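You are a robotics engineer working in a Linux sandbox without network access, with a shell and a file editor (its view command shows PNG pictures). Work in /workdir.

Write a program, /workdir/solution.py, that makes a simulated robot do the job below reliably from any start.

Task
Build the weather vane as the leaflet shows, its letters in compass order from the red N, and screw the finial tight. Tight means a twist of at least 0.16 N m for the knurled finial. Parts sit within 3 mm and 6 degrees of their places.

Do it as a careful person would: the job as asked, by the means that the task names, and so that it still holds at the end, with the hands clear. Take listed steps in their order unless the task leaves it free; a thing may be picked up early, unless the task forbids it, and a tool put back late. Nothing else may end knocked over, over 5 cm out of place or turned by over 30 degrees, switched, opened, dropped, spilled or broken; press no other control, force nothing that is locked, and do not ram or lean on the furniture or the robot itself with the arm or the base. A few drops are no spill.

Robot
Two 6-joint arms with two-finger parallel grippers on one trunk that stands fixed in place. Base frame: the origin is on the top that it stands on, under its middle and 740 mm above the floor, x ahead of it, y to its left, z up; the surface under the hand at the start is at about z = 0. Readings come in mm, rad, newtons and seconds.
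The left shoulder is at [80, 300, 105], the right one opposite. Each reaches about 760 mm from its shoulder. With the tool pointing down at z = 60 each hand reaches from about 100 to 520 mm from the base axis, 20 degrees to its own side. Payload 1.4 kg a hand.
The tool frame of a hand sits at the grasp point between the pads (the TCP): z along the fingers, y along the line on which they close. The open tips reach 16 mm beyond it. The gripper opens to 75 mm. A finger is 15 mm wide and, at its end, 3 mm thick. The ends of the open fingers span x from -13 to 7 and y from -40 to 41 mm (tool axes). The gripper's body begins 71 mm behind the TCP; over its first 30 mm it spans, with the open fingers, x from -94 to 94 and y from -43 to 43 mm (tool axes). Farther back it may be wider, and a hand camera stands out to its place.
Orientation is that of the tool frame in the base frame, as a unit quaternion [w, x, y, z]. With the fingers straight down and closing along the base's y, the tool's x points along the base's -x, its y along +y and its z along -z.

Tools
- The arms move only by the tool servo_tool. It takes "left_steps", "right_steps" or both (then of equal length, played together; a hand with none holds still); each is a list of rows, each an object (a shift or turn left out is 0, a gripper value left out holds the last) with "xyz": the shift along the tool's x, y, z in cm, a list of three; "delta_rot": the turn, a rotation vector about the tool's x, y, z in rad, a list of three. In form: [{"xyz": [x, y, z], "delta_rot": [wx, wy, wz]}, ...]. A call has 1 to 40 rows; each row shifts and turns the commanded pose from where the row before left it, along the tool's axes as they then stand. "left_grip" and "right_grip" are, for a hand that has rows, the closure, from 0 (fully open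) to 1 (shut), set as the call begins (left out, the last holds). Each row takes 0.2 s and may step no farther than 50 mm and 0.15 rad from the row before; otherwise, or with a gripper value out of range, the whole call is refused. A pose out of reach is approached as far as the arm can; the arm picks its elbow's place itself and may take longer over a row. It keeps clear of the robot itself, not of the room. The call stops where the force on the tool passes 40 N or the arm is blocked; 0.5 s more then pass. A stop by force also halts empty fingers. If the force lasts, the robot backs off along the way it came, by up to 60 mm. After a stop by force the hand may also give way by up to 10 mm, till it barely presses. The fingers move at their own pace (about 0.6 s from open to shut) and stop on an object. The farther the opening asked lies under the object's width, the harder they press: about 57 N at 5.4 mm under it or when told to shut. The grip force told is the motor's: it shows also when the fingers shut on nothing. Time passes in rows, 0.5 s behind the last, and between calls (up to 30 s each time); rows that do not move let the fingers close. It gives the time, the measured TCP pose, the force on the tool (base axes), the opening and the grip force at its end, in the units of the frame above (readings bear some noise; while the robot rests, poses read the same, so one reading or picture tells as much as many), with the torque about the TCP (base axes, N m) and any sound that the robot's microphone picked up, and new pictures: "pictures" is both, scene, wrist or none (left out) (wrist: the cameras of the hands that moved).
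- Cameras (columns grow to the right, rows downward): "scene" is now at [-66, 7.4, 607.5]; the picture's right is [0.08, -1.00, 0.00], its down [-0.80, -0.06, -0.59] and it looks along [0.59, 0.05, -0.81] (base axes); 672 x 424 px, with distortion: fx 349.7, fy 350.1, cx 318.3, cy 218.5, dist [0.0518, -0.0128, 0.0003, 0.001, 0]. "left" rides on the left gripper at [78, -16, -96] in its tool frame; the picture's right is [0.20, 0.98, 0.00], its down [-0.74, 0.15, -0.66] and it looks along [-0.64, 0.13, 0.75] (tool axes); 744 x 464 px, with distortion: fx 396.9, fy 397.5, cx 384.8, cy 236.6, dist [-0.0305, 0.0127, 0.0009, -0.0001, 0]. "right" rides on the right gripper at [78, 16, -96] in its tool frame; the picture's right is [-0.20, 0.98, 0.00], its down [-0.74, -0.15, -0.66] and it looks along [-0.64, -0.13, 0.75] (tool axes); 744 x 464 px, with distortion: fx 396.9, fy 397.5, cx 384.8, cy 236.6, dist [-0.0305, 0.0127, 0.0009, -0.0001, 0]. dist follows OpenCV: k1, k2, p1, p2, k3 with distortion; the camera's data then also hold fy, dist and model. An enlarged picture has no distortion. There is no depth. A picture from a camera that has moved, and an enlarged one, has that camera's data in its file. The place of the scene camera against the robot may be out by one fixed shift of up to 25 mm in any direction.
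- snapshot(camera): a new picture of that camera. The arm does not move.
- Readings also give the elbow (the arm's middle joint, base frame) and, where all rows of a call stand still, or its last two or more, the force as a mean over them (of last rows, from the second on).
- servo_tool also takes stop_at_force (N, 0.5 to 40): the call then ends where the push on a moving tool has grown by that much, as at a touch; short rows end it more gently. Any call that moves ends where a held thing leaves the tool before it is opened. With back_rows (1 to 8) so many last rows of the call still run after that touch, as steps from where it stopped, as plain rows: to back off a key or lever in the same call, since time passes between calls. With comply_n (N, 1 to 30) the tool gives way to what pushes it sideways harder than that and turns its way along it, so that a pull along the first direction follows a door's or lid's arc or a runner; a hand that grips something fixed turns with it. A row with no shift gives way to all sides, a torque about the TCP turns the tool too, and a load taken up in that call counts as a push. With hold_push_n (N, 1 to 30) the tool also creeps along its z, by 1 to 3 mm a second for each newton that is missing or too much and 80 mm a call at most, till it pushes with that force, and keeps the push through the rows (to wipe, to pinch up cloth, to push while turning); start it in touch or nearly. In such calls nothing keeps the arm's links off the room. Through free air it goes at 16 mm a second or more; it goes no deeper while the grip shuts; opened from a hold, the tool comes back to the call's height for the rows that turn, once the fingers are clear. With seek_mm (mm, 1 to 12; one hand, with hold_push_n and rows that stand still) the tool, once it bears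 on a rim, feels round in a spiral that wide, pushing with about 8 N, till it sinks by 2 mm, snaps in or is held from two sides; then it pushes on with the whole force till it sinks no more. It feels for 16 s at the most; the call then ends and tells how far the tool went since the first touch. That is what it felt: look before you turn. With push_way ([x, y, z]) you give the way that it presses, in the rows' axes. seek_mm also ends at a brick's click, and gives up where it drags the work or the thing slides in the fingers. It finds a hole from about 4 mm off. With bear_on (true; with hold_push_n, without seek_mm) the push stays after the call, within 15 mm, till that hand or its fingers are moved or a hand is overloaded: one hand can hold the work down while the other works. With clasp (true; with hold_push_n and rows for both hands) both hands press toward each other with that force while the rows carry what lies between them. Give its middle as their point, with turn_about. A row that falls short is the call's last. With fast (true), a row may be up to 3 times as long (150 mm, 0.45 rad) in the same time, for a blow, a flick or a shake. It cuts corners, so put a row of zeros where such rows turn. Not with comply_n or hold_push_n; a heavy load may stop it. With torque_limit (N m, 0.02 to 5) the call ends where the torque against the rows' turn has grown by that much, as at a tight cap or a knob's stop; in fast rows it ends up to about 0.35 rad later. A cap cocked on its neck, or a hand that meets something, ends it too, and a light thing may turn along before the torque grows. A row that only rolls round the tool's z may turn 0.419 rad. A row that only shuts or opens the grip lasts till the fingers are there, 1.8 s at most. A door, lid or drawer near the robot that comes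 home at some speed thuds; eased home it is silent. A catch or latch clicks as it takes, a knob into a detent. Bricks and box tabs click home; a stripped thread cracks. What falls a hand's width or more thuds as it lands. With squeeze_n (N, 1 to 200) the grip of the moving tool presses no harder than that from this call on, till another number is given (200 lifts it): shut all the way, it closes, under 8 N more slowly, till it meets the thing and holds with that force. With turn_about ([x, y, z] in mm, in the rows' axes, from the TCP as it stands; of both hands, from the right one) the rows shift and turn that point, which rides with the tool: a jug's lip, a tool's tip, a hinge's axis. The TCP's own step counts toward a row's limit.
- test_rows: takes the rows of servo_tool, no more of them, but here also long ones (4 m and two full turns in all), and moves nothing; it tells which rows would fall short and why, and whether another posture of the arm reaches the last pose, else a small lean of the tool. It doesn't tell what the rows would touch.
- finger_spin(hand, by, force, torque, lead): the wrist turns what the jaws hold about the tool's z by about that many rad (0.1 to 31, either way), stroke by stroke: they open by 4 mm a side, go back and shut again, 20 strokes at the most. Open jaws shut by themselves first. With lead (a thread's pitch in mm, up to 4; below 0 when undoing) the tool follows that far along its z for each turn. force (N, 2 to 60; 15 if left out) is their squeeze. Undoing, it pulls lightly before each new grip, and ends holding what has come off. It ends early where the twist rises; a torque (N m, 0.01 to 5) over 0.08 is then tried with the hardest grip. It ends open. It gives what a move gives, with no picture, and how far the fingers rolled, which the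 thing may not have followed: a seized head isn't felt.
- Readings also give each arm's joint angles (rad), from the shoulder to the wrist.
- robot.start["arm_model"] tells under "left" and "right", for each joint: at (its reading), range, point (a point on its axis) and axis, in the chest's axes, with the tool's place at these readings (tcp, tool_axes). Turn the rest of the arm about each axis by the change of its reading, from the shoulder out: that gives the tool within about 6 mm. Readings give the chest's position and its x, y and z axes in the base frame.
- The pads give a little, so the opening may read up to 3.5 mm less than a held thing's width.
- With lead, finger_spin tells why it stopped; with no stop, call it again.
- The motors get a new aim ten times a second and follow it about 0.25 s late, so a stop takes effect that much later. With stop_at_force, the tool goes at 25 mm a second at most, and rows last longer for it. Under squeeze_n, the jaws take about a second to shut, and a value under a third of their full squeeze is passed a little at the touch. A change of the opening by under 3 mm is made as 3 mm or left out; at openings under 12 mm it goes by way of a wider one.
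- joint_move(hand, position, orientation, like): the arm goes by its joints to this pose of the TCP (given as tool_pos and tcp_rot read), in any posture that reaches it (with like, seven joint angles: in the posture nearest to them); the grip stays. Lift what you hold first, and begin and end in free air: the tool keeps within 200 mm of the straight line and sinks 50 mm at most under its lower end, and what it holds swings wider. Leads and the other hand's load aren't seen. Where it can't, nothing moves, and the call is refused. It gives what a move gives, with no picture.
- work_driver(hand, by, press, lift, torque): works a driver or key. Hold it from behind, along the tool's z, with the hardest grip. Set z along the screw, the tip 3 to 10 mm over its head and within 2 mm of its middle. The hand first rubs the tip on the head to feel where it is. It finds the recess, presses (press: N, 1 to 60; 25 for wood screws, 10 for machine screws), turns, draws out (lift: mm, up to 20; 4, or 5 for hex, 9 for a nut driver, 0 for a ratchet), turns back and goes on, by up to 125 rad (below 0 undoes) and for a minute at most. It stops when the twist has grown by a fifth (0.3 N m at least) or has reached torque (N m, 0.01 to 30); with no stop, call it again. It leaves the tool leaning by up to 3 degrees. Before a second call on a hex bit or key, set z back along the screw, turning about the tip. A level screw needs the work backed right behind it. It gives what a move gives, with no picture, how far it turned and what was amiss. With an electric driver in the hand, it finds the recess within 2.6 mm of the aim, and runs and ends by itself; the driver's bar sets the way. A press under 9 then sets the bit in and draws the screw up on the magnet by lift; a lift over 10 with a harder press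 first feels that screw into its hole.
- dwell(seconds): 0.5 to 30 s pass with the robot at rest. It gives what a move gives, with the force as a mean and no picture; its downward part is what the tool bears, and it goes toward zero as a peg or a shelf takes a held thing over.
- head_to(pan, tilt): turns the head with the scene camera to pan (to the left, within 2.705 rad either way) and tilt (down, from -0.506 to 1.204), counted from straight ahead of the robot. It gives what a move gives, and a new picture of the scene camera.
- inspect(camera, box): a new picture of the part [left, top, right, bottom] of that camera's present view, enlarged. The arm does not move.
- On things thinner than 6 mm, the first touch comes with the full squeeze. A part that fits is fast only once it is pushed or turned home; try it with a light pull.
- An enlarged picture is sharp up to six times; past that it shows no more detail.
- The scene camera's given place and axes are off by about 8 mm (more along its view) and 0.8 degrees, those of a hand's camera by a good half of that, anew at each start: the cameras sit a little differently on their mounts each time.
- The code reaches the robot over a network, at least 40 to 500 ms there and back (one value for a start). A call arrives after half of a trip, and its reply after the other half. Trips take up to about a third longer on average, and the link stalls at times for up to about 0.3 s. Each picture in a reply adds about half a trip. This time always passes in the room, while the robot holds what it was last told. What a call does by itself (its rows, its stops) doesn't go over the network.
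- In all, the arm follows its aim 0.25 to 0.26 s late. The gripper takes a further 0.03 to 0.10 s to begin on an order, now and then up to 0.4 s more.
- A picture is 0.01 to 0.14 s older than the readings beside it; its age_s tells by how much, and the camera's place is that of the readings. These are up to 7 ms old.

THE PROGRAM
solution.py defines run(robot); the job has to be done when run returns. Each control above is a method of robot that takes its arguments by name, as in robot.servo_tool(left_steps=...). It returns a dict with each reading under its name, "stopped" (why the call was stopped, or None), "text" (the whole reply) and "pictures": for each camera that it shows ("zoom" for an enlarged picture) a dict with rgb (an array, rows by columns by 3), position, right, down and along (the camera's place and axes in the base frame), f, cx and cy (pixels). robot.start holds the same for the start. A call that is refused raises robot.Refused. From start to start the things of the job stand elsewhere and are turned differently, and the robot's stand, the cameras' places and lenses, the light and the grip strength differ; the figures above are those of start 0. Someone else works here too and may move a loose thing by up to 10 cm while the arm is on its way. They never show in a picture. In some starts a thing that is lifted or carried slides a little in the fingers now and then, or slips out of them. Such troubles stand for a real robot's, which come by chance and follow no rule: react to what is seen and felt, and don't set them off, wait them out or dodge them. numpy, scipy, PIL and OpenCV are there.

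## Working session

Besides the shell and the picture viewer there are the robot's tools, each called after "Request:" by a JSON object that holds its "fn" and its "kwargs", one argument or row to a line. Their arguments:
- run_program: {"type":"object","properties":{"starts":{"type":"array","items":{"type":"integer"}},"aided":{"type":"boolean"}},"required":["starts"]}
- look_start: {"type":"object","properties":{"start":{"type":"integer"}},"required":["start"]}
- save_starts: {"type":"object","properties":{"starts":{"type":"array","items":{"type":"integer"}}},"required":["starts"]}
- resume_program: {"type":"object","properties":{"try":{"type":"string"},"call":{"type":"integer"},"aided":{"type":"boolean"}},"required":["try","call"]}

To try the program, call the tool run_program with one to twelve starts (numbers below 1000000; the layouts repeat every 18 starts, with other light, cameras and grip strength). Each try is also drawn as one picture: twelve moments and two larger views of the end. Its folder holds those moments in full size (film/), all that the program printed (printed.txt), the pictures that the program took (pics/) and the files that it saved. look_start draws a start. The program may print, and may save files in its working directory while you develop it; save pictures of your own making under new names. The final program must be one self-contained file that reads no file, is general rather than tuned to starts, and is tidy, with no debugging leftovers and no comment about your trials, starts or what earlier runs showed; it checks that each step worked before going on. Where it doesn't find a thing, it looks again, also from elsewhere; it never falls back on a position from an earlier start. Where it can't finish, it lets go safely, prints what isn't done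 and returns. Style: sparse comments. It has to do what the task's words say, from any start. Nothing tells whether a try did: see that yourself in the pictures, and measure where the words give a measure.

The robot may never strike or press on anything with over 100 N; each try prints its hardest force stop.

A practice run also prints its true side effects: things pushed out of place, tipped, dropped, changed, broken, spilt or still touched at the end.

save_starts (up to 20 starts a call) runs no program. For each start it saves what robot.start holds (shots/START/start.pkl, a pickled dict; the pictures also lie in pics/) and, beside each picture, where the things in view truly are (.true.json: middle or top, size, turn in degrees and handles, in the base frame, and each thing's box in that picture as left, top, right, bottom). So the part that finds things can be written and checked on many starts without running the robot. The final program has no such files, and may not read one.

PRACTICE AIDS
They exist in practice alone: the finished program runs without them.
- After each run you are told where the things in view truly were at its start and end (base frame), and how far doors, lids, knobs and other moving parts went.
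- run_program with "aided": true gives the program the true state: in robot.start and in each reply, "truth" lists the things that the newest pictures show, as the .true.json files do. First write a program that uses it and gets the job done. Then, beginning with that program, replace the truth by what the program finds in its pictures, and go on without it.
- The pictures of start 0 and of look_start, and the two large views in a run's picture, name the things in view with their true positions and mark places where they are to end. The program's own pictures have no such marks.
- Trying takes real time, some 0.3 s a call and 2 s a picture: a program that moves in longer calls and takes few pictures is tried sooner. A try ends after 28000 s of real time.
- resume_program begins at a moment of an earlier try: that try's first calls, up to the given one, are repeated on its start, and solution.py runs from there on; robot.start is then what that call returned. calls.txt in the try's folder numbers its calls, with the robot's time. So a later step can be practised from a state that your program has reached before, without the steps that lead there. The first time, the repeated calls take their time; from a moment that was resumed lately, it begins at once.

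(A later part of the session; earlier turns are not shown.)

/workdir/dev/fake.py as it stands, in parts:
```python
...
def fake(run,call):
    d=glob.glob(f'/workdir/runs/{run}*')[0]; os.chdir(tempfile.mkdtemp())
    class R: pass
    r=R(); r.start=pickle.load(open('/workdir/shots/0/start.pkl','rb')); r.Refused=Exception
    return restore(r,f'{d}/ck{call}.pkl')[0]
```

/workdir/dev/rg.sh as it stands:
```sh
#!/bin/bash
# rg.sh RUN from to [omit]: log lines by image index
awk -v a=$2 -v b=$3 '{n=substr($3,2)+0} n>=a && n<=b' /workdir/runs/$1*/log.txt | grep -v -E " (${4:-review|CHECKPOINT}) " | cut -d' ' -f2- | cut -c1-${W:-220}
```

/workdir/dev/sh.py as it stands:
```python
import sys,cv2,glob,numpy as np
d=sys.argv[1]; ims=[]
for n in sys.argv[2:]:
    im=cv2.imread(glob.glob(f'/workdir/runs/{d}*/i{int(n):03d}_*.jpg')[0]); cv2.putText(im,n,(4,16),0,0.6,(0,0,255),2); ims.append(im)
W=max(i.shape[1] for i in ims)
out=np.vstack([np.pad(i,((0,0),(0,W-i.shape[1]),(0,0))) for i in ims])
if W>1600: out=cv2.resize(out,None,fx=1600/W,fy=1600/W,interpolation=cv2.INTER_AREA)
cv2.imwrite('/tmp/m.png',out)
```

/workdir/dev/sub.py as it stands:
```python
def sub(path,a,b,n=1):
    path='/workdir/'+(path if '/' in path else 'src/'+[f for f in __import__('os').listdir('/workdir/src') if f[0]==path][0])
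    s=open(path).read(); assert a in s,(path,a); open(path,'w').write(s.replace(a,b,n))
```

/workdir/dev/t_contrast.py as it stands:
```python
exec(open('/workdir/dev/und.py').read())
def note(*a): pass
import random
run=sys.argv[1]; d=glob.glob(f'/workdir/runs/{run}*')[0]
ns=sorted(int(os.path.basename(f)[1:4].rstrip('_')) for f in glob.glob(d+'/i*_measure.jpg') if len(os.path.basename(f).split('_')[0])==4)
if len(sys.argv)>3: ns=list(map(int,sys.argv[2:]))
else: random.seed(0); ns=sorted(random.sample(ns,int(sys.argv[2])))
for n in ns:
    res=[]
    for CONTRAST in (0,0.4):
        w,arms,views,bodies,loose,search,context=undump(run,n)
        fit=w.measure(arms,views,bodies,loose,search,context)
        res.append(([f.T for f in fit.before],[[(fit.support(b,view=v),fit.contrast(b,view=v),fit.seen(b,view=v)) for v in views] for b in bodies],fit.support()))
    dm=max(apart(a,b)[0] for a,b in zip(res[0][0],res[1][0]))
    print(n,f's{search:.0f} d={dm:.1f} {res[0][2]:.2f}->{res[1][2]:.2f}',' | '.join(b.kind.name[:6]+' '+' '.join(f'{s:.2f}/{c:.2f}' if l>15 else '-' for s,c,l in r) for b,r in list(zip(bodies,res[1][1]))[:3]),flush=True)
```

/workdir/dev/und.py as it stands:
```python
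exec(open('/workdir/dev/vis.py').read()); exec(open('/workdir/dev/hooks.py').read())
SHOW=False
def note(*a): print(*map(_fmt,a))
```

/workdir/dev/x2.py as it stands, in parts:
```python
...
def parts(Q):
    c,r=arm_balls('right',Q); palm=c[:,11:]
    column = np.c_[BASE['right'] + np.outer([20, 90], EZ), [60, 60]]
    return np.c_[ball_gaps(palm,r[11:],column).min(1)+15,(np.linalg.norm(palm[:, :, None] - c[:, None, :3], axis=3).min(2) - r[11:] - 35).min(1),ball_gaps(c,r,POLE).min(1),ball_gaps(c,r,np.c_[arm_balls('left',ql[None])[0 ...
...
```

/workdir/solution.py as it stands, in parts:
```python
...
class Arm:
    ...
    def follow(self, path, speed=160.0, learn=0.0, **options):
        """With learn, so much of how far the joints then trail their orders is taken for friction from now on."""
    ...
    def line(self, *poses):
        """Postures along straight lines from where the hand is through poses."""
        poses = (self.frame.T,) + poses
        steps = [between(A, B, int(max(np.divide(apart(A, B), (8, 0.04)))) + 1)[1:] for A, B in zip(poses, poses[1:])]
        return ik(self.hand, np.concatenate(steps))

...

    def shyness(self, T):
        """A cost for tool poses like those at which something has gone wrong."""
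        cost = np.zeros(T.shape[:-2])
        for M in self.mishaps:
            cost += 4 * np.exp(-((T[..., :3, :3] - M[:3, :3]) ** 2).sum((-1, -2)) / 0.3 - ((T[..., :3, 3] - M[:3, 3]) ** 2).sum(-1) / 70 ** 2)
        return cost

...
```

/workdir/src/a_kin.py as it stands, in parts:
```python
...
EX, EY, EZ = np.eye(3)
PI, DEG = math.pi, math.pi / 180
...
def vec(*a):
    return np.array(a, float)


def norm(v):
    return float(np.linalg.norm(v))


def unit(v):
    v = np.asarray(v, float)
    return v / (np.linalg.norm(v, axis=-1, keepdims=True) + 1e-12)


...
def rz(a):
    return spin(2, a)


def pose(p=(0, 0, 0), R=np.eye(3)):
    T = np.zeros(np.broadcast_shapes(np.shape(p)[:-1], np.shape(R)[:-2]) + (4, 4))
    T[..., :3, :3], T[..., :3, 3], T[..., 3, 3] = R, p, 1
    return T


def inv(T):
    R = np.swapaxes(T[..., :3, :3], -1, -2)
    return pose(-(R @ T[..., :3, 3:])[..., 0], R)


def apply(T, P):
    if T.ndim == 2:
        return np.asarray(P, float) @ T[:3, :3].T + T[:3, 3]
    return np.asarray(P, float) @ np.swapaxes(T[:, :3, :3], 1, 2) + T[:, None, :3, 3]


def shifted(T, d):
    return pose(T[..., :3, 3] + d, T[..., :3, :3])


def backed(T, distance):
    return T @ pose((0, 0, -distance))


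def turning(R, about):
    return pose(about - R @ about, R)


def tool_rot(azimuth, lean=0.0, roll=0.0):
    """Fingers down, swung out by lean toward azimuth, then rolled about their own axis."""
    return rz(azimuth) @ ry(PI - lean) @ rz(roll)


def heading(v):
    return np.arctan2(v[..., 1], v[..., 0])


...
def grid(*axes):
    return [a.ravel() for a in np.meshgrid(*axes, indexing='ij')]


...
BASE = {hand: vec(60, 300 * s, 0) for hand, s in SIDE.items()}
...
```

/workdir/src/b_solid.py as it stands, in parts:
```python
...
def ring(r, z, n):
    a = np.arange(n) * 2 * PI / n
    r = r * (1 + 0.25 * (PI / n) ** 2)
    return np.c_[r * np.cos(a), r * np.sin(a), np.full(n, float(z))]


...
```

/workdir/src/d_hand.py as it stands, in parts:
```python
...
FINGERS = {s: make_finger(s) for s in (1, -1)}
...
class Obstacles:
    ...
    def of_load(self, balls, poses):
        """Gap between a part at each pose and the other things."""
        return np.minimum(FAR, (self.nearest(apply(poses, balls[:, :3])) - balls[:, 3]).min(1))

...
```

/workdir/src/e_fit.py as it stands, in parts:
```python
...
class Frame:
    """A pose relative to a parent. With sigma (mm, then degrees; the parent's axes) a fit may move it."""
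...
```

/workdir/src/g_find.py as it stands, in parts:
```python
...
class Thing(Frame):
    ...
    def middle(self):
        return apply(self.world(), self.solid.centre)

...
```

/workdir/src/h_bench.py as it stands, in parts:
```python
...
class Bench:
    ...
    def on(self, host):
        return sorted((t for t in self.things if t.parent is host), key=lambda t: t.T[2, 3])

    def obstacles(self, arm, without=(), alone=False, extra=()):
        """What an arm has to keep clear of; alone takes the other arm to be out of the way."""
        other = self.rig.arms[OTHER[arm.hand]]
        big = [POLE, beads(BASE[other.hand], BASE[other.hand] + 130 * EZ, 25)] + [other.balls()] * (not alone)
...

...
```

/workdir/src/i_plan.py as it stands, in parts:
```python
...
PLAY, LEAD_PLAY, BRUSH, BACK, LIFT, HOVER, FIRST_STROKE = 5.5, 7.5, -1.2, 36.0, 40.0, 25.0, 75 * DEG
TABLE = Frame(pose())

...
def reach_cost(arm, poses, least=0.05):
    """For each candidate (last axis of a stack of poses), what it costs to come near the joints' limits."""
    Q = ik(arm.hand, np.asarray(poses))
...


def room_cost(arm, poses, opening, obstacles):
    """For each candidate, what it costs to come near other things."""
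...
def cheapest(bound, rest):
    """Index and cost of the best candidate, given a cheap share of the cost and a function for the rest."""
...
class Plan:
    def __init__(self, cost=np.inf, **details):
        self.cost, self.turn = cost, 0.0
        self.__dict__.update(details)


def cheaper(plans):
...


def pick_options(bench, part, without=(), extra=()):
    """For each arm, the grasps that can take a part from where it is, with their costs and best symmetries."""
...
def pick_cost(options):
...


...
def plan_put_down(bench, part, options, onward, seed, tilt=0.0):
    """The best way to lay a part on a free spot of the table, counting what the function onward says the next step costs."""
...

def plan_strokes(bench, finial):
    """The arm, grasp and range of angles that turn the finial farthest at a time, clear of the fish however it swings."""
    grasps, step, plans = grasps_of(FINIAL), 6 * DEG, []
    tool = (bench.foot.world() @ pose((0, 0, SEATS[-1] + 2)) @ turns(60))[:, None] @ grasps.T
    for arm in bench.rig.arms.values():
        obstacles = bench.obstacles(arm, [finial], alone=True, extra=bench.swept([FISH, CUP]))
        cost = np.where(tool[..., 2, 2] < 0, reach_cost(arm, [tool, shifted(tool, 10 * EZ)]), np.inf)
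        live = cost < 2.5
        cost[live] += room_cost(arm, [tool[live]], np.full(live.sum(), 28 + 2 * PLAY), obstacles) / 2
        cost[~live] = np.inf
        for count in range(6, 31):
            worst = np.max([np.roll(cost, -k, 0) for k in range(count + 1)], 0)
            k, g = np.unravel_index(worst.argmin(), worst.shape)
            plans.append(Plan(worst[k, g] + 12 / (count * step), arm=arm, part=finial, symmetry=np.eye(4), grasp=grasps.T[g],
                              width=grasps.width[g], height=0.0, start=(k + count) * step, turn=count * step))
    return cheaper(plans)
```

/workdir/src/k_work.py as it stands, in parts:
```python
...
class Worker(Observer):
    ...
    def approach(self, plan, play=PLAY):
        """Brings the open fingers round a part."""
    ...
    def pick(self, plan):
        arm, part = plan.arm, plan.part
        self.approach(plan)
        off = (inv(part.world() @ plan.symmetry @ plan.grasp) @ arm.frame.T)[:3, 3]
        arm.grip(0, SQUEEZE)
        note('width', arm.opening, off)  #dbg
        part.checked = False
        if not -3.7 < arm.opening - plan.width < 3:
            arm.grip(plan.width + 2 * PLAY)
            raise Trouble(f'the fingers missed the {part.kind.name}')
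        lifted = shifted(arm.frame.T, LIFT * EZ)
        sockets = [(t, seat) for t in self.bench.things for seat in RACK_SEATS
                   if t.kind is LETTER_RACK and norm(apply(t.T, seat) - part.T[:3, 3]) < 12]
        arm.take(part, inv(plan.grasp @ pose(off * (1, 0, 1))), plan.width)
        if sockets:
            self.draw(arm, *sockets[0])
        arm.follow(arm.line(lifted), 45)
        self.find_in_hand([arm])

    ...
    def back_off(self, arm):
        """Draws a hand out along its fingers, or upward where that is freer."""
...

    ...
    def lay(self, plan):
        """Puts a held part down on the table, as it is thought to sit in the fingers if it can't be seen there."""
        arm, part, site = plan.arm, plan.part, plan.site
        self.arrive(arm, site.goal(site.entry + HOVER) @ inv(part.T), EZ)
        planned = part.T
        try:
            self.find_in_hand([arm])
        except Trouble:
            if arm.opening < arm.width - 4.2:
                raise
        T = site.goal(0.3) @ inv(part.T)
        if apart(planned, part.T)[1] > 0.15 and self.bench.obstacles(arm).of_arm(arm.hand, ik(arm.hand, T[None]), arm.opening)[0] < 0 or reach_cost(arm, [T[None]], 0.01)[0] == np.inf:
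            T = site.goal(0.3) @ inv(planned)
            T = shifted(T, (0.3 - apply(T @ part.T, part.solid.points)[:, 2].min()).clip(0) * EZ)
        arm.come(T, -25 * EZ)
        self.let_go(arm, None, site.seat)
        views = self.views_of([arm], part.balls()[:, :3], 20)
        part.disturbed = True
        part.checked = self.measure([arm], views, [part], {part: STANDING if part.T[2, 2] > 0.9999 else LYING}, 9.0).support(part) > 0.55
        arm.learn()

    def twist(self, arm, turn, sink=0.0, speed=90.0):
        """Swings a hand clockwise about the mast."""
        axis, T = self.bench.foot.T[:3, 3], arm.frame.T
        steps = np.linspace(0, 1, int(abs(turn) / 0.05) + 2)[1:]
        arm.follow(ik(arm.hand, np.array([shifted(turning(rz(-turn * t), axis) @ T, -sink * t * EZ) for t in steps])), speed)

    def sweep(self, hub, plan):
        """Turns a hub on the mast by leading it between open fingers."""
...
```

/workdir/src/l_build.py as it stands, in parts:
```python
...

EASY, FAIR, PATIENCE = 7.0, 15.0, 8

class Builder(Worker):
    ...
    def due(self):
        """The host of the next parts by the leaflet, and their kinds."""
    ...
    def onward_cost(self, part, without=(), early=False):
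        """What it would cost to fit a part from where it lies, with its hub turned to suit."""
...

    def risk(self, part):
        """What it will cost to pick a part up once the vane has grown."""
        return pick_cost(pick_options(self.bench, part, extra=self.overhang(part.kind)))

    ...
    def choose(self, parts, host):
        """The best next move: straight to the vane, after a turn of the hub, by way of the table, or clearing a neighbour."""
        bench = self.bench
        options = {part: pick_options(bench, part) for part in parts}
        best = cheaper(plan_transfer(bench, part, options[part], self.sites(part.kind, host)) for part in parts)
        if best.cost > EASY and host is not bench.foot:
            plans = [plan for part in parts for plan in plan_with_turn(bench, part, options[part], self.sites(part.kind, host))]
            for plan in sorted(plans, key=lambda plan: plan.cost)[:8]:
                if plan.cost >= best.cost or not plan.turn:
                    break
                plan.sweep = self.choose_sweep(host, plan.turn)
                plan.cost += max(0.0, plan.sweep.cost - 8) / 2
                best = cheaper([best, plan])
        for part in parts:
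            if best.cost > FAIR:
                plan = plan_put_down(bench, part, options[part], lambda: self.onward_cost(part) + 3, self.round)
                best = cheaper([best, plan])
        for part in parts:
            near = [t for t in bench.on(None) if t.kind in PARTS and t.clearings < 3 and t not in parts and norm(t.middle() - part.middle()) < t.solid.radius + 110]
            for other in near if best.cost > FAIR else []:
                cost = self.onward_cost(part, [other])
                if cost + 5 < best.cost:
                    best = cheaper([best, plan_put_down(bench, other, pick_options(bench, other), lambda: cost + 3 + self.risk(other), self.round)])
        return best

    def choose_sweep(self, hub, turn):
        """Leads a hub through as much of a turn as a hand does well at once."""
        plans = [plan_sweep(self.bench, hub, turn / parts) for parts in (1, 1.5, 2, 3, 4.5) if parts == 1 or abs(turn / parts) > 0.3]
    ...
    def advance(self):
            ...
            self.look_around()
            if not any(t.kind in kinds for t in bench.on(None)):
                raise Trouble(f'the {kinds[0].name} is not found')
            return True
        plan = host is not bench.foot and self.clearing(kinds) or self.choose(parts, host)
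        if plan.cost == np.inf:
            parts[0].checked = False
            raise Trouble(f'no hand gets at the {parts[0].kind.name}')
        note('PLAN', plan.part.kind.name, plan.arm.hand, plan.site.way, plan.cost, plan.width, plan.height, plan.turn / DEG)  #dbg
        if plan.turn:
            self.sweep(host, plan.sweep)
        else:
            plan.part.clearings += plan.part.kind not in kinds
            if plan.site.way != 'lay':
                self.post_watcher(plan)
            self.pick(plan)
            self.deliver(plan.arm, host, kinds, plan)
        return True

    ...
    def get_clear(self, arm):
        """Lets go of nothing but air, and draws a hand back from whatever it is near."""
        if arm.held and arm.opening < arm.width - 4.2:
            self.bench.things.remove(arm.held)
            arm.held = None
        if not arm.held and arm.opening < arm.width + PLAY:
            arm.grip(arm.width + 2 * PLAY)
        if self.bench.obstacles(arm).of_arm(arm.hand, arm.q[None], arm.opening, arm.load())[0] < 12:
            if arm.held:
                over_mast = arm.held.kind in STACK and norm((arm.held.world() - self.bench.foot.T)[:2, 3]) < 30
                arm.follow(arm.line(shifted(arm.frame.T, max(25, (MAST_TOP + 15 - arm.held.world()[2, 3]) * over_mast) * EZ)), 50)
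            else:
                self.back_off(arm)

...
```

```bash
cd /workdir; (python dev/t_contrast.py 033_start48 110 > /tmp/c48.txt 2>&1 &  python dev/t_contrast.py 028_start17 110 > /tmp/c17.txt 2>&1; wait); for f in /tmp/c48.txt /tmp/c17.txt; do wc -l $f; grep -E "d=([2-9]|[1-9][0-9])\." $f | cut -c1-150; tail -1 $f; done
```

```text
110 /tmp/c48.txt
102 s9 d=3.7 0.23->0.25 letter 0.37/0.32 0.05/0.12
136 s9 d=2.5 0.34->0.33 letter 0.41/0.46 0.25/0.35
400 s20 d=5.8 0.63->0.65 wind c 0.62/0.31 0.36/0.38 | three- 0.82/0.23 0.18/0.10 | foot 0.92/0.46 0.58/0.28
553 s9 d=7.2 0.45->0.57 fish p 0.55/0.86 0.53/0.78
561 s9 d=9.0 0.61->0.40 wind c - 0.33/0.35
665 s9 d=11.6 0.76->0.85 finial 0.87/0.79 0.82/0.53 | foot - 0.75/0.18 | brass  0.90/1.00 -
694 s5 d=0.0 0.91->0.91 finial 0.93/0.77 0.84/0.64 | brass  0.94/1.00 0.99/0.88 | foot - -
110 /tmp/c17.txt
334 s9 d=7.8 0.75->0.84 finial 0.76/0.51 0.81/0.63
398 s5 d=0.0 0.85->0.85 finial - 0.78/0.67 0.71/0.73 | boss - - - | brass  - 0.93/0.88 0.96/0.89
```

```bash
cd /workdir; W=200 bash dev/rg.sh 033_start48 278 302 'review|CHECKPOINT|turn|post' | head -60; python dev/sh.py 033_start48 288 301 347 410
```

```text
c622 i278 PLAN wind cup right lay 19.9 41.6 0 0
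c624 i278 locate right 0.74 4 3 [1.37 0.94]
c626 i279 measure ((wind c (0.70/305 0.85/309))) ([-0.11 0.16 -1.11 0.27] [-0.23 -0.2 0.27 1.75])
c626 i280 measure ((wind c (0.70/305 0.85/309))) ([-0.11 0.16 -1.11 0.27] [-0.23 -0.2 0.27 1.75])
c626 i281 measure ((wind c (0.52/293 0.72/297))) ([-0.52 0.48 -1.17 0.33] [-0.6 -0.16 0.75 2.56])
c626 i282 measure ((wind c (0.50/302 0.59/340))) ([-0.15 0.21 -1.24 0.29] [-2.2 0.61 -0.13 2.29])
c626 i283 measure ((wind c (0.62/302 0.85/317))) ([-0.06 0.18 -1.32 0.34] [-1.39 0.3 0.44 7.72])
c626 i284 measure ((wind c (0.68/305 0.85/315))) ([-0.12 0.18 -1.25 0.31] [0.36 -0.48 1.83 13.8])
c626 i285 measure ((wind c (0.41/299 0.68/308))) ([-0.04 0.15 -1.76 0.51] [-1.15 0.81 2.31 6.64])
c626 i286 measure ((wind c (0.52/302 0.53/324))) ([0.09 0.11 -2.13 0.7] [-3.27 -0.72 2.81 2.19])
c629 i287 measure ((wind c (0.69/224 0.88/308))) ([0.63 2.15 -0.33 1.81] [0.31 0.01 -0.08 1.37])
c632 i288 measure ((wind c (0.71/188 0.84/329))) ([-0.09 -0.45 0.03 0.48] [-0.06 0.05 0.09 0.33])
c632 i289 pick miss [-0.78 1.1 -0.02]
c634 i289 width 37.8 [-0.33 -1.03 -0.35]
c635 i289 TROUBLE the fingers missed the wind cup
c652 i290 locate right 0.65 4 3 [4.11 1.68]
c652 i291 examine wind cup (0.68 0.36 0.33 0.3 0.37 0.36 0.23 0.42 0.68 0.39 0.23 0.23 0.19) [1.6 0.88] [477.5 -224.8 24.7] [0.05 0.99 0.15]
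c652 i292 PLAN wind cup right lay 20.3 41.6 0 0
c654 i292 locate right 0.66 3 2 [1.04 0.54]
c656 i293 measure ((wind c (0.70/329 0.77/332))) ([-0.16 -0.26 0.02 0.09] [-3.53 0.98 0.44 1.48])
c656 i294 measure ((wind c (0.57/327 0.79/332))) ([0.49 -0.78 -1.15 1.22] [-3.46 1.03 -1.06 4.03])
c656 i295 measure ((wind c (0.48/329 0.53/363))) ([0 -0.4 -0.35 0.38] [-0.33 -0.95 1.85 0.95])
c656 i296 measure ((wind c (0.42/329 0.58/320))) ([0.68 -0.89 -1.41 1.47] [-3.55 0.03 1.02 3.9])
c656 i297 measure ((wind c (0.73/337 0.77/332))) ([-0.48 -0.2 0.47 0.36] [-4.57 1.34 -0.39 12.7])
c659 i298 measure ((wind c (0.73/285 0.88/346))) ([-0.19 1.32 -0.55 0.38] [0.78 -0.06 -0.59 1.27])
c662 i299 measure ((wind c (0.72/267 0.88/358))) ([0.18 0.1 0.24 0.43] [0.21 -0.05 -0.71 0.36])
c665 i300 measure ((wind c (0.69/275 0.88/340))) ([-0 0.52 -0.47 0.22] [0.34 -0.1 -0.46 0.11])
c668 i301 measure ((wind c (0.71/270 0.87/362))) ([-0.22 0.33 -0.59 0.75] [0.35 -0.13 0.25 0.39])
c668 i302 pick miss [-0.08 1.15 0.03]
c670 i302 width 37.8 [-0.65 0.08 0.12]
c671 i302 TROUBLE the fingers missed the wind cup
```

View /tmp/m.png

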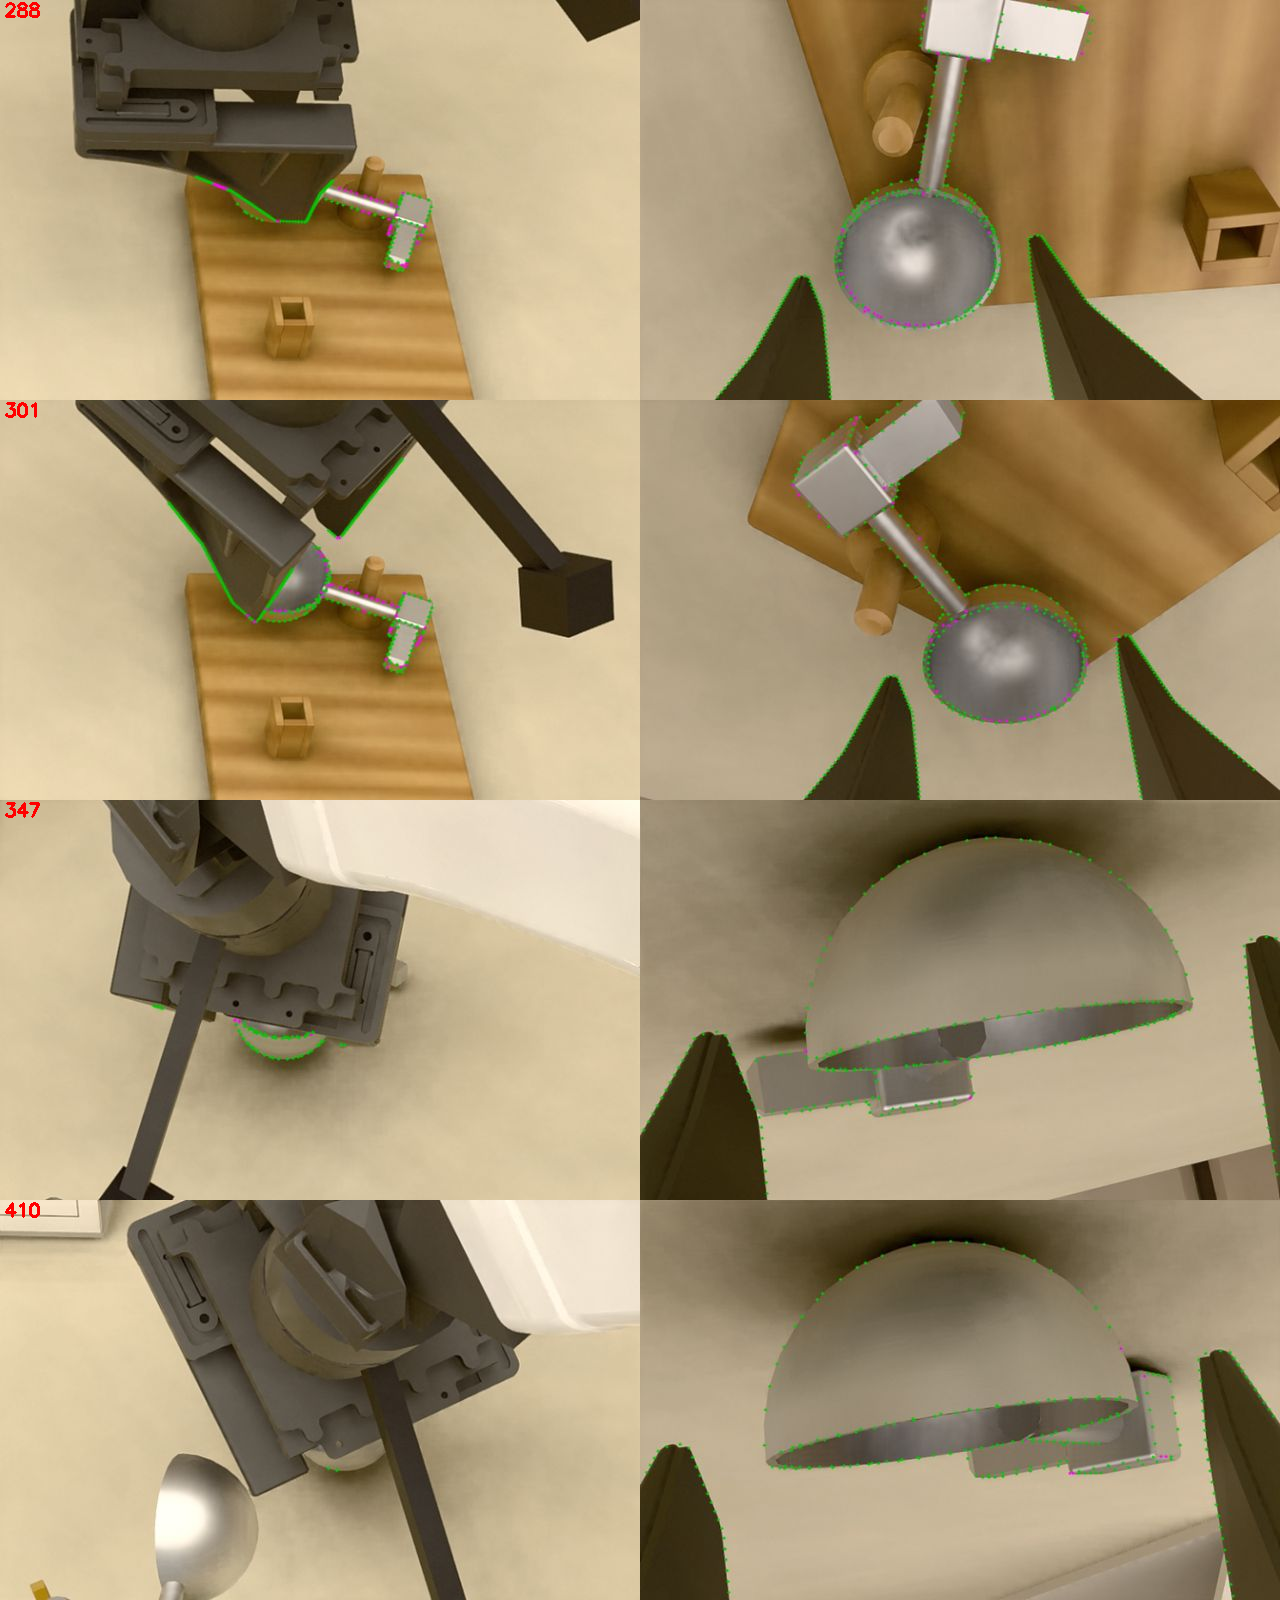

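```bash
cd /workdir; for f in runs/0[23]*/log.txt; do awk -v f=$f '/ PLAN /{on=($0 ~ /wind cup/); if(on) {if(l) print l; l=f" "$3" "$7" "$8" w"$10}; if(!on && l){print l; l=""}} on && / width /{l=l" read "$5} on && / TROUBLE /{l=l" | "substr($0,index($0,"TROUBLE")+8,30); if($0 ~ /left the tool/) l=l" SLIP"} on && / seated /{l=l" SEATED"} END{if(l) print l}' $f; done | sed 's/runs.//; s/.log.txt//' > /tmp/cups.txt; grep -c . /tmp/cups.txt; grep w41.6 /tmp/cups.txt; echo; for w in w6 w12.5 w8; do echo $w $(grep -c "$w read" /tmp/cups.txt) $(grep "$w read" /tmp/cups.txt | grep -c "|"); done; grep -v w41.6 /tmp/cups.txt | grep read | grep "|"
```

```text
92
029_start44 i444 right peg w41.6
029_start44 i451 right peg w41.6 read 40.7 SEATED
029_start44 i476 right peg w41.6
029_start44 i483 right peg w41.6
029_start44 i491 right peg w41.6 read 38.1 | the right arm did not get wher SLIP
029_start44 i499 right peg w41.6 read 40.3 SEATED
029_start46 i267 right peg w41.6
029_start46 i273 right peg w41.6
029_start46 i279 right peg w41.6 read 40.6 SEATED
033_start48 i278 right lay w41.6 read 37.8 | the fingers missed the wind cu
033_start48 i292 right lay w41.6 read 37.8 | the fingers missed the wind cu
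033_start48 i308 right peg w41.6
033_start48 i316 right peg w41.6
033_start48 i323 right peg w41.6 read 40.5 SEATED
033_start48 i344 right lay w41.6 read 37.6 | the fingers missed the wind cu
033_start48 i351 left lay w41.6 read 40.7
033_start48 i384 right peg w41.6
033_start48 i391 right peg w41.6
033_start48 i398 right peg w41.6
033_start48 i406 right peg w41.6 read 37.8 | the fingers missed the wind cu
033_start48 i414 right peg w41.6 read 40.7 | the right arm did not get wher SLIP
033_start48 i494 left lay w41.6 | the wind cup lies otherwise th
033_start48 i557 right peg w41.6 read 38.7 SEATED
033_start49 i413 right peg w41.6
033_start49 i419 right peg w41.6 read 38.1 SEATED
033_start50 i298 right peg w41.6 read 40.6 SEATED
033_start50 i316 right lay w41.6 read 40.6
033_start50 i334 right peg w41.6
033_start50 i341 right peg w41.6
033_start50 i348 right peg w41.6 read 40.6 SEATED
033_start52 i314 right peg w41.6 read 38 SEATED
033_start52 i345 right peg w41.6
033_start52 i352 right peg w41.6 read 40.7 SEATED | no hand gets at the wind cup | no hand gets at the wind cup | no hand gets at the wind cup

w6 38 6
w12.5 1 1
w8 0 0
028_start0 i172 left peg w12.5 read 0 | the fingers missed the wind cu
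028_start0 i197 right peg w6 read 4.7 | the wind cup does not go in SEATED | no hand gets at the wind cup | no hand gets at the wind cup | no hand gets at the wind cup | no hand gets at the wind cup | no hand gets at the wind cup | no hand gets at the wind cup
028_start5 i266 left peg w6 read 4.8 | the wind cup does not go in SEATED
028_start7 i256 right peg w6 read 5.1 SEATED | no hand gets at the wind cup | no hand gets at the wind cup | no hand gets at the wind cup | no hand gets at the wind cup | no hand gets at the wind cup | no hand gets at the wind cup
029_start45 i68 right lay w6 read 11.9 | the fingers missed the wind cu
033_start48 i457 right peg w6 read 4.6 | the wind cup sits badly in the
033_start48 i477 right peg w6 read 4.4 | the right arm did not get wher SLIP
```

```bash
cd /workdir; cat > /tmp/e.py <<'EOF'
exec(open('/workdir/dev/sub.py').read())
sub('f', '''    def shyness(self, T):''', '''    def shut_past(self, width):
        return self.opening < 0.96 * width - 3.5

    def shyness(self, T):''')
sub('k', "if not -3.7 < arm.opening - plan.width < 3:", "if arm.shut_past(plan.width) or arm.opening > plan.width + 3:")
sub('k', "if arm.opening < arm.width - 4.2:", "if arm.shut_past(arm.width):")
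sub('l', "if arm.held and arm.opening < arm.width - 4.2:", "if arm.held and arm.shut_past(arm.width):")
EOF
python /tmp/e.py; cat dev/why.py; cat dev/fake.py; cat dev/p2.py; ls runs/033_start52/i36[5-9]* runs/033_start52/i37[0-3]*; python dev/sh.py 033_start52 367 369
```

```text
def why(b,part,without=()):
    g=grasps_of(part.kind); tool=((part.world()@g.symmetries)[:,None]@g.T).reshape(-1,4,4); W=np.tile(g.width,len(g.symmetries))
    for arm in b.rig.arms.values():
        k=tool[:,2,2]<0.2; n0=k.sum()
        rc=reach_cost(arm,[tool[k],backed(tool[k],BACK),shifted(tool[k],LIFT*EZ)]); T=tool[k][np.isfinite(rc)]; w=W[k][np.isfinite(rc)]; rc=rc[np.isfinite(rc)]
        if not len(T): print('  ',arm.hand,n0,'none in reach'); continue
        def gap(wo):
            ob=b.obstacles(arm,[part]+wo,alone=True)
            return np.min([ob.of_arm(arm.hand,ik(arm.hand,P),w+2*PLAY) for P in (T,backed(T,BACK/2),backed(T,BACK),shifted(T,LIFT*EZ))],0)
        G=gap(list(without)); vane=[t for t in b.things if t.parent]; G2=gap(vane); G3=gap([t for t in b.things if t is not b.foot])
        print('  ',arm.hand,n0,'reach',len(T),'free',(G>0.5).sum(),f'best gap {G.max():.1f}','| bare vane',(G2>0.5).sum(),f'{G2.max():.1f}','| only foot',(G3>0.5).sum(),f'{G3.max():.1f}', 'mincost',rc[G>0.5].min() if (G>0.5).any() else '')
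# loads a checkpoint with a motionless fake robot, to try planning offline
exec(open('/workdir/dev/vis.py').read()); exec(open('/workdir/dev/hooks.py').read())
import tempfile
def fake(run,call):
    d=glob.glob(f'/workdir/runs/{run}*')[0]; os.chdir(tempfile.mkdtemp())
    class R: pass
    r=R(); r.start=pickle.load(open('/workdir/shots/0/start.pkl','rb')); r.Refused=Exception
    return restore(r,f'{d}/ck{call}.pkl')[0]
exec(open('/workdir/dev/p1.py').read().split("if __name__")[0])
POST=[0]
def note(*a):
    if a[0]=='post': POST[0]=f'w{a[3]:.0f}' if a[2] else 'wNONE'
def lean(T): return round(math.degrees(math.acos(-T[2,2])))
if __name__=='__main__':
  for k in map(int,sys.argv[1:]):
    b=load(k); w=Builder(FR,b); out=[]; T0=time.time()
    for step in range(40):
        host,kinds=w.due()
        if not kinds: break
        parts=[t for t in b.on(None) if t.kind in kinds]
        if not parts:
            t=Thing(kinds[0],w.sites(kinds[0],host)[0].seat); t.parent=host; b.things.append(t); out.append('-'); continue
        t0=time.time(); w.round+=1; p=host is not b.foot and w.clearing(kinds) or w.choose(parts,host); dt=time.time()-t0
        if not np.isfinite(p.cost):
            out.append(f'NONE:{kinds[0].name[:5]}'); t=parts[0]; t.T=w.sites(t.kind,host)[0].seat; t.parent=host; continue
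        if p.turn:
            s=p.sweep; out.append(f'T{s.turn/DEG:.0f}/{p.turn/DEG:.0f}({s.cost:.0f})'); host.T=host.T@pose(R=rz(s.turn or p.turn)); continue
        POST[0]=''; p.part.clearings+=p.part.kind not in kinds
        if p.site.way!='lay': w.watch_post(p,w.arms[OTHER[p.arm.hand]])
        out.append(f"{'>' if p.site.way=='lay' else ''}{p.part.kind.name[:3]}{p.arm.hand[0].upper()}{p.cost:.0f}{'!' if POST[0]=='wNONE' else ''}"+(f'h{p.height:.0f}' if p.height>5 else '')+(f'[{dt:.0f}s]' if dt>8 else ''))
        p.part.T,p.part.parent=p.site.seat,(None if p.site.way=='lay' else host)
    s=plan_strokes(b,b.on(b.foot)[-1])
    print(k,b.foot.T[:2,3].round(),f'{time.time()-T0:.0f}s',' '.join(out),'|',f'{s.arm.hand[0]} {s.cost:.1f} {s.turn/DEG:.0f}deg lean{lean(s.grasp)}' if np.isfinite(s.cost) else 'NOSTROKE',flush=True)
runs/033_start52/i365_measure.jpg
runs/033_start52/i366_measure.jpg
runs/033_start52/i367_review.jpg
runs/033_start52/i368_locate.jpg
runs/033_start52/i369_examine.jpg
runs/033_start52/i370_review.jpg
runs/033_start52/i371_locate.jpg
runs/033_start52/i372_examine.jpg
runs/033_start52/i373_review.jpg
```

View /tmp/m.png

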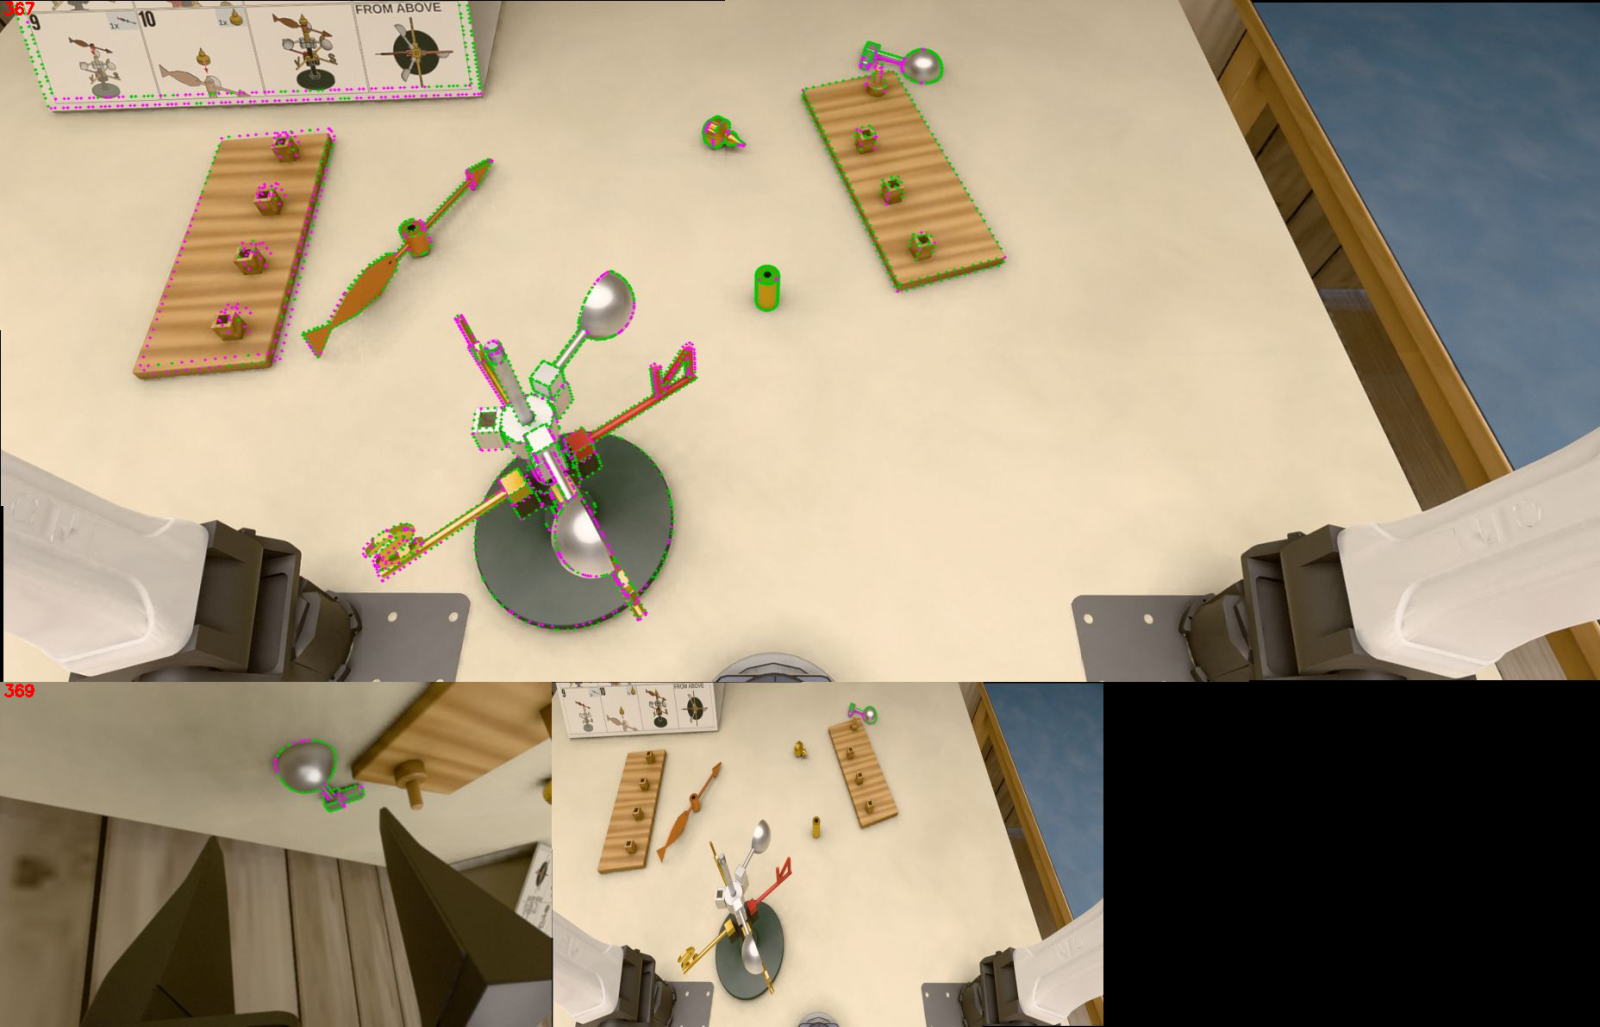

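```bash
cd /workdir; sed -n 1,45p src/g_find.py; cat > /tmp/e.py <<'EOF'
exec(open('/workdir/dev/sub.py').read())
sub('i', '''def plan_strokes(bench, finial):''', '''def slid(part, contact, shift):
    """The likely pose of a part on the table after a point of it has been pushed by a shift."""
    P = part.balls()[:, :2]
    x, y = contact[:2] - P.mean(0)
    return shifted(turning(rz((x * shift[1] - y * shift[0]) / (P.var(0).sum() + x * x + y * y + 50)), contact) @ part.T, shift)


def plan_push(bench, part, ball, way):
    """The best pose of the nearly shut fingers from which to push a ball of a part along a way."""
    tips, plans = np.vstack([finger.points + s * PLAY * EY for s, finger in FINGERS.items()]), []
    for arm in bench.rig.arms.values():
        R = tool_rot(*grid(heading(ball[:3] - BASE[arm.hand]) + vec(-0.6, 0, 0.6), vec(0, 20, 35, 50, 65) * DEG, np.arange(8) * PI / 4))
        tool = pose(ball[:3] - way * (ball[3] + RUN_UP) - 16 * R[..., 2], R)
        tool[:, 2, 3] += max(2.5, ball[2] - ball[3] - 2) - apply(tool, tips)[..., 2].min(1)
        first, later = [tool, backed(tool, BACK / 2), backed(tool, BACK)], [shifted(tool, way * (RUN_UP + SHOVE) * t) for t in (0.33, 0.67, 1)]
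        before, after, opening = bench.obstacles(arm, alone=True), bench.obstacles(arm, [part], alone=True), np.full(len(R), 2 * PLAY)
        best, cost = cheapest(reach_cost(arm, first + later + [backed(later[-1], BACK)]), lambda g: (
            room_cost(arm, [T[g] for T in first], opening[g], before) + room_cost(arm, [T[g] for T in later], opening[g], after)) / 2)
        if best:
            plans.append(Plan(cost, arm=arm, part=part, symmetry=np.eye(4), grasp=inv(part.T) @ tool[best], width=0.0, shove=way, contact=ball[:3]))
    return cheaper(plans)


def plan_shove(bench, part, onward):
    """A push that slides a part out of an awkward place, counting what the function onward says the next step costs."""
    start, balls, pushes, plans = part.T, part.balls(), [], []
    low = balls[balls[:, 2] - balls[:, 3] < 13]
    ends = {(low[:, :2] @ way[:2] - low[:, 3]).argmin() for way in ring(1, 0, 8)} if len(low) else []
    others = bench.obstacles(bench.rig.arms['left'], [part])
    for ball, way in itertools.product([low[k] for k in ends], unit(ring(1, 0, 12))):
        T = slid(part, ball[:3], way * SHOVE)
        room, before = others.of_load(part.kind.balls, np.array([T, start]))
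        if room > min(before, 5) - 1 and way @ unit(part.middle() - ball[:3]) > -0.35:
            pushes.append((norm(apply(T, part.solid.centre)[:2] - (330, 0)) / 8 - room / 5, ball, way, T))
    for rank, ball, way, T in sorted(pushes, key=lambda push: push[0]):
        plan = plan_push(bench, part, ball, way)
        if plan.cost < np.inf and len(plans) < 14:
            part.T = T
            plan.cost += min(onward(), 70 + rank)
            part.T = start
            plans.append(plan)
    return cheaper(plans)


def plan_strokes(bench, finial):''')
sub('i', "TABLE = Frame(pose())", "RUN_UP, SHOVE, TABLE = 20.0, 35.0, Frame(pose())")
sub('i', "self.cost, self.turn = cost, 0.0", "self.cost, self.turn, self.shove = cost, 0.0, None")
sub('k', '''    def twist(self, arm, turn, sink=0.0, speed=90.0):''', '''    def shove(self, plan):
        """Slides a part over the table with the finger tips; where it has got to is looked at afterwards."""
        arm, part = plan.arm, plan.part
        self.approach(plan)
        part.T, part.checked, part.disturbed = slid(part, plan.contact, plan.shove * SHOVE), False, True
        arm.follow(arm.line(shifted(arm.frame.T, plan.shove * (RUN_UP + SHOVE))), 40)
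        self.back_off(arm)

    def twist(self, arm, turn, sink=0.0, speed=90.0):''')
sub('l', '''                    best = cheaper([best, plan_put_down(bench, other, pick_options(bench, other), lambda: cost + 3 + self.risk(other), self.round)])
''', '''                    best = cheaper([best, plan_put_down(bench, other, pick_options(bench, other), lambda: cost + 3 + self.risk(other), self.round)])
        for part in parts:
            if best.cost > POOR and part.shoves < 5:
                best = cheaper([best, plan_shove(bench, part, lambda: 10 + self.next_cost(part))])
''')
sub('l', '''    def risk(self, part):''', '''    def next_cost(self, part):
        return min(self.onward_cost(part), 15 + pick_cost(pick_options(self.bench, part)))

    def risk(self, part):''')
sub('l', "EASY, FAIR, PATIENCE = 7.0, 15.0, 8", "EASY, FAIR, POOR, PATIENCE = 7.0, 15.0, 36.0, 8")
sub('l', '''        note('PLAN', plan.part.kind.name, plan.arm.hand, plan.site.way, plan.cost, plan.width, plan.height, plan.turn / DEG)  #dbg
        if plan.turn:
            self.sweep(host, plan.sweep)
''', '''        note('PLAN', plan.part.kind.name, plan.arm.hand, *((plan.site.way, plan.cost, plan.width, plan.height, plan.turn / DEG) if plan.shove is None else ('SHOVE', plan.cost, plan.shove, plan.contact)))  #dbg
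        if plan.shove is not None:
            plan.part.shoves += 1
            self.shove(plan)
        elif plan.turn:
            self.sweep(host, plan.sweep)
''')
sub('l', '''        """The best next move: straight to the vane, after a turn of the hub, by way of the table, or clearing a neighbour."""''', '''        """The best next move: straight to the vane, after a turn of the hub, by way of the table, clearing a neighbour, or a shove."""''')
EOF
python /tmp/e.py
```

```text
# ---------------------------------------------------------------- finding things

FLAT = (15, 15, 0.7, 0.4, 0.4, 15)
LOOSE = (15, 15, 5, 20, 20, 20)
WIDE_REACHES = (6, 4.5, 3, 2, 1.4, 1.0)


class Thing(Frame):
    def __init__(self, kind, T):
        super().__init__(T, solid=kind.solid)
        self.kind, self.quality, self.clearings = kind, 0.0, 0
        self.checked = self.disturbed = False

    def balls(self):
        return np.c_[apply(self.world(), self.kind.balls[:, :3]), self.kind.balls[:, 3]]

    def middle(self):
        return apply(self.world(), self.solid.centre)

    def leans(self):
        up = self.world()[2, :3]
        if self.kind in ROUND:
            return min(abs(math.acos(up[2] * 0.99999) - math.acos(R[2, 2] * 0.99999)) for R in self.kind.rests) > 0.2
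        return min(norm(up - R[2]) for R in self.kind.rests) > 0.3

    def attach(self, parent):
        self.T, self.parent = self.world() if parent is None else inv(parent.world()) @ self.world(), parent
        self.expect(self.T, None)


def resting(kind, R, place):
    """The pose with attitude R that touches the table and has its middle over a place."""
    P = kind.solid.points @ R.T
    return pose(np.r_[(place - R @ kind.solid.centre)[:2], -P[:, 2].min()], R)


def stitch(views, f=1000.0):
    """One view from several enlargements of the same camera."""
    low = np.min([-v.centre / v.f for v in views], 0) * f
    size = (np.max([(v.size - 1 - v.centre) / v.f for v in views], 0) * f - low).astype(int)
    rgb = np.zeros((size[1], size[0], 3), np.uint8)
    for v in views:
        k = f / v.f
```

```bash
cd /workdir; cat > /tmp/e.py <<'EOF'
exec(open('/workdir/dev/sub.py').read())
sub('g', "self.kind, self.quality, self.clearings = kind, 0.0, 0", "self.kind, self.quality, self.clearings, self.shoves = kind, 0.0, 0, 0")
sub('l', "if best.cost > POOR and part.shoves < 5:", "if part.shoves < 5 and (best.cost == np.inf or best.cost > POOR and pick_cost(options[part]) > POOR / 2):")
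EOF
python /tmp/e.py; grep -n "def attach" -A3 src/*.py | head -3; grep -n "\.attach(" src/*.py; cat > /tmp/t.py <<'EOF'
exec(open('/workdir/dev/fake.py').read())
def note(*a): print(*map(_fmt,a))
w=fake('033_start52',821); b=w.bench
for k in range(5):
    host,kinds=w.due(); parts=[t for t in b.on(None) if t.kind in kinds]
    t0=time.time(); p=w.choose(parts,host); print(parts[0].middle(),parts[0].T[:3,0],'pick',pick_cost(pick_options(b,parts[0])),'cost',p.cost,time.time()-t0)
    if p.shove is None: print(p.site.way,p.width,p.turn); break
    T=p.part.T@p.grasp; print('  shove',p.arm.hand,p.shove,p.contact,T[:3,3],T[:3,2],T[:3,1]); p.part.T=slid(p.part,p.contact,p.shove*SHOVE)
EOF
python /tmp/t.py
```

```text
src/g_find.py:28:    def attach(self, parent):
src/g_find.py-29-        self.T, self.parent = self.world() if parent is None else inv(parent.world()) @ self.world(), parent
src/g_find.py-30-        self.expect(self.T, None)
src/g_find.py:176:        thing.attach(pivot)
src/g_find.py:181:        thing.attach(None)
[ 630.64 -141.69    9.81] [-0.37 -0.93 -0.04] pick inf cost 113.9459201587647 1.2318594455718994
  shove right [1. 0. 0.] [ 608.21 -159.01    3.97] [ 575.13 -168.23   19.22] [ 0.5   0.58 -0.64] [0.42 0.48 0.77]
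[ 658.45 -135.12    9.81] [-0.04 -1.   -0.04] pick inf cost 113.17226161024936 1.3259565830230713
  shove right [0.5  0.87 0.  ] [ 659.   -172.58    3.33] [ 634.51 -196.78   19.22] [ 0.75  0.16 -0.64] [0.63 0.13 0.77]
[ 664.02 -106.94    9.81] [ 0.28 -0.96 -0.04] pick inf cost 111.36536269721175 1.3133671283721924
  shove right [-0.5   0.87  0.  ] [ 669.08 -142.74    3.45] [ 672.69 -166.69   20.42] [ 0.56  0.14 -0.82] [0.79 0.2  0.57]
[655.68 -76.51   9.81] [ 0.03 -1.   -0.04] pick inf cost 109.56221619550806 1.4876267910003662
  shove right [0. 1. 0.] [ 671.72 -107.12    3.52] [ 660.03 -135.8    20.96] [ 0.73  0.23 -0.64] [0.22 0.81 0.54]
[646.69 -48.29   9.81] [ 0.35 -0.93 -0.04] pick inf cost 108.1112907133129 1.656662940979004
  shove right [0. 1. 0.] [654.36 -83.63   3.45] [ 647.22 -118.59   19.22] [ 0.45  0.62 -0.64] [0.37 0.52 0.77]
```

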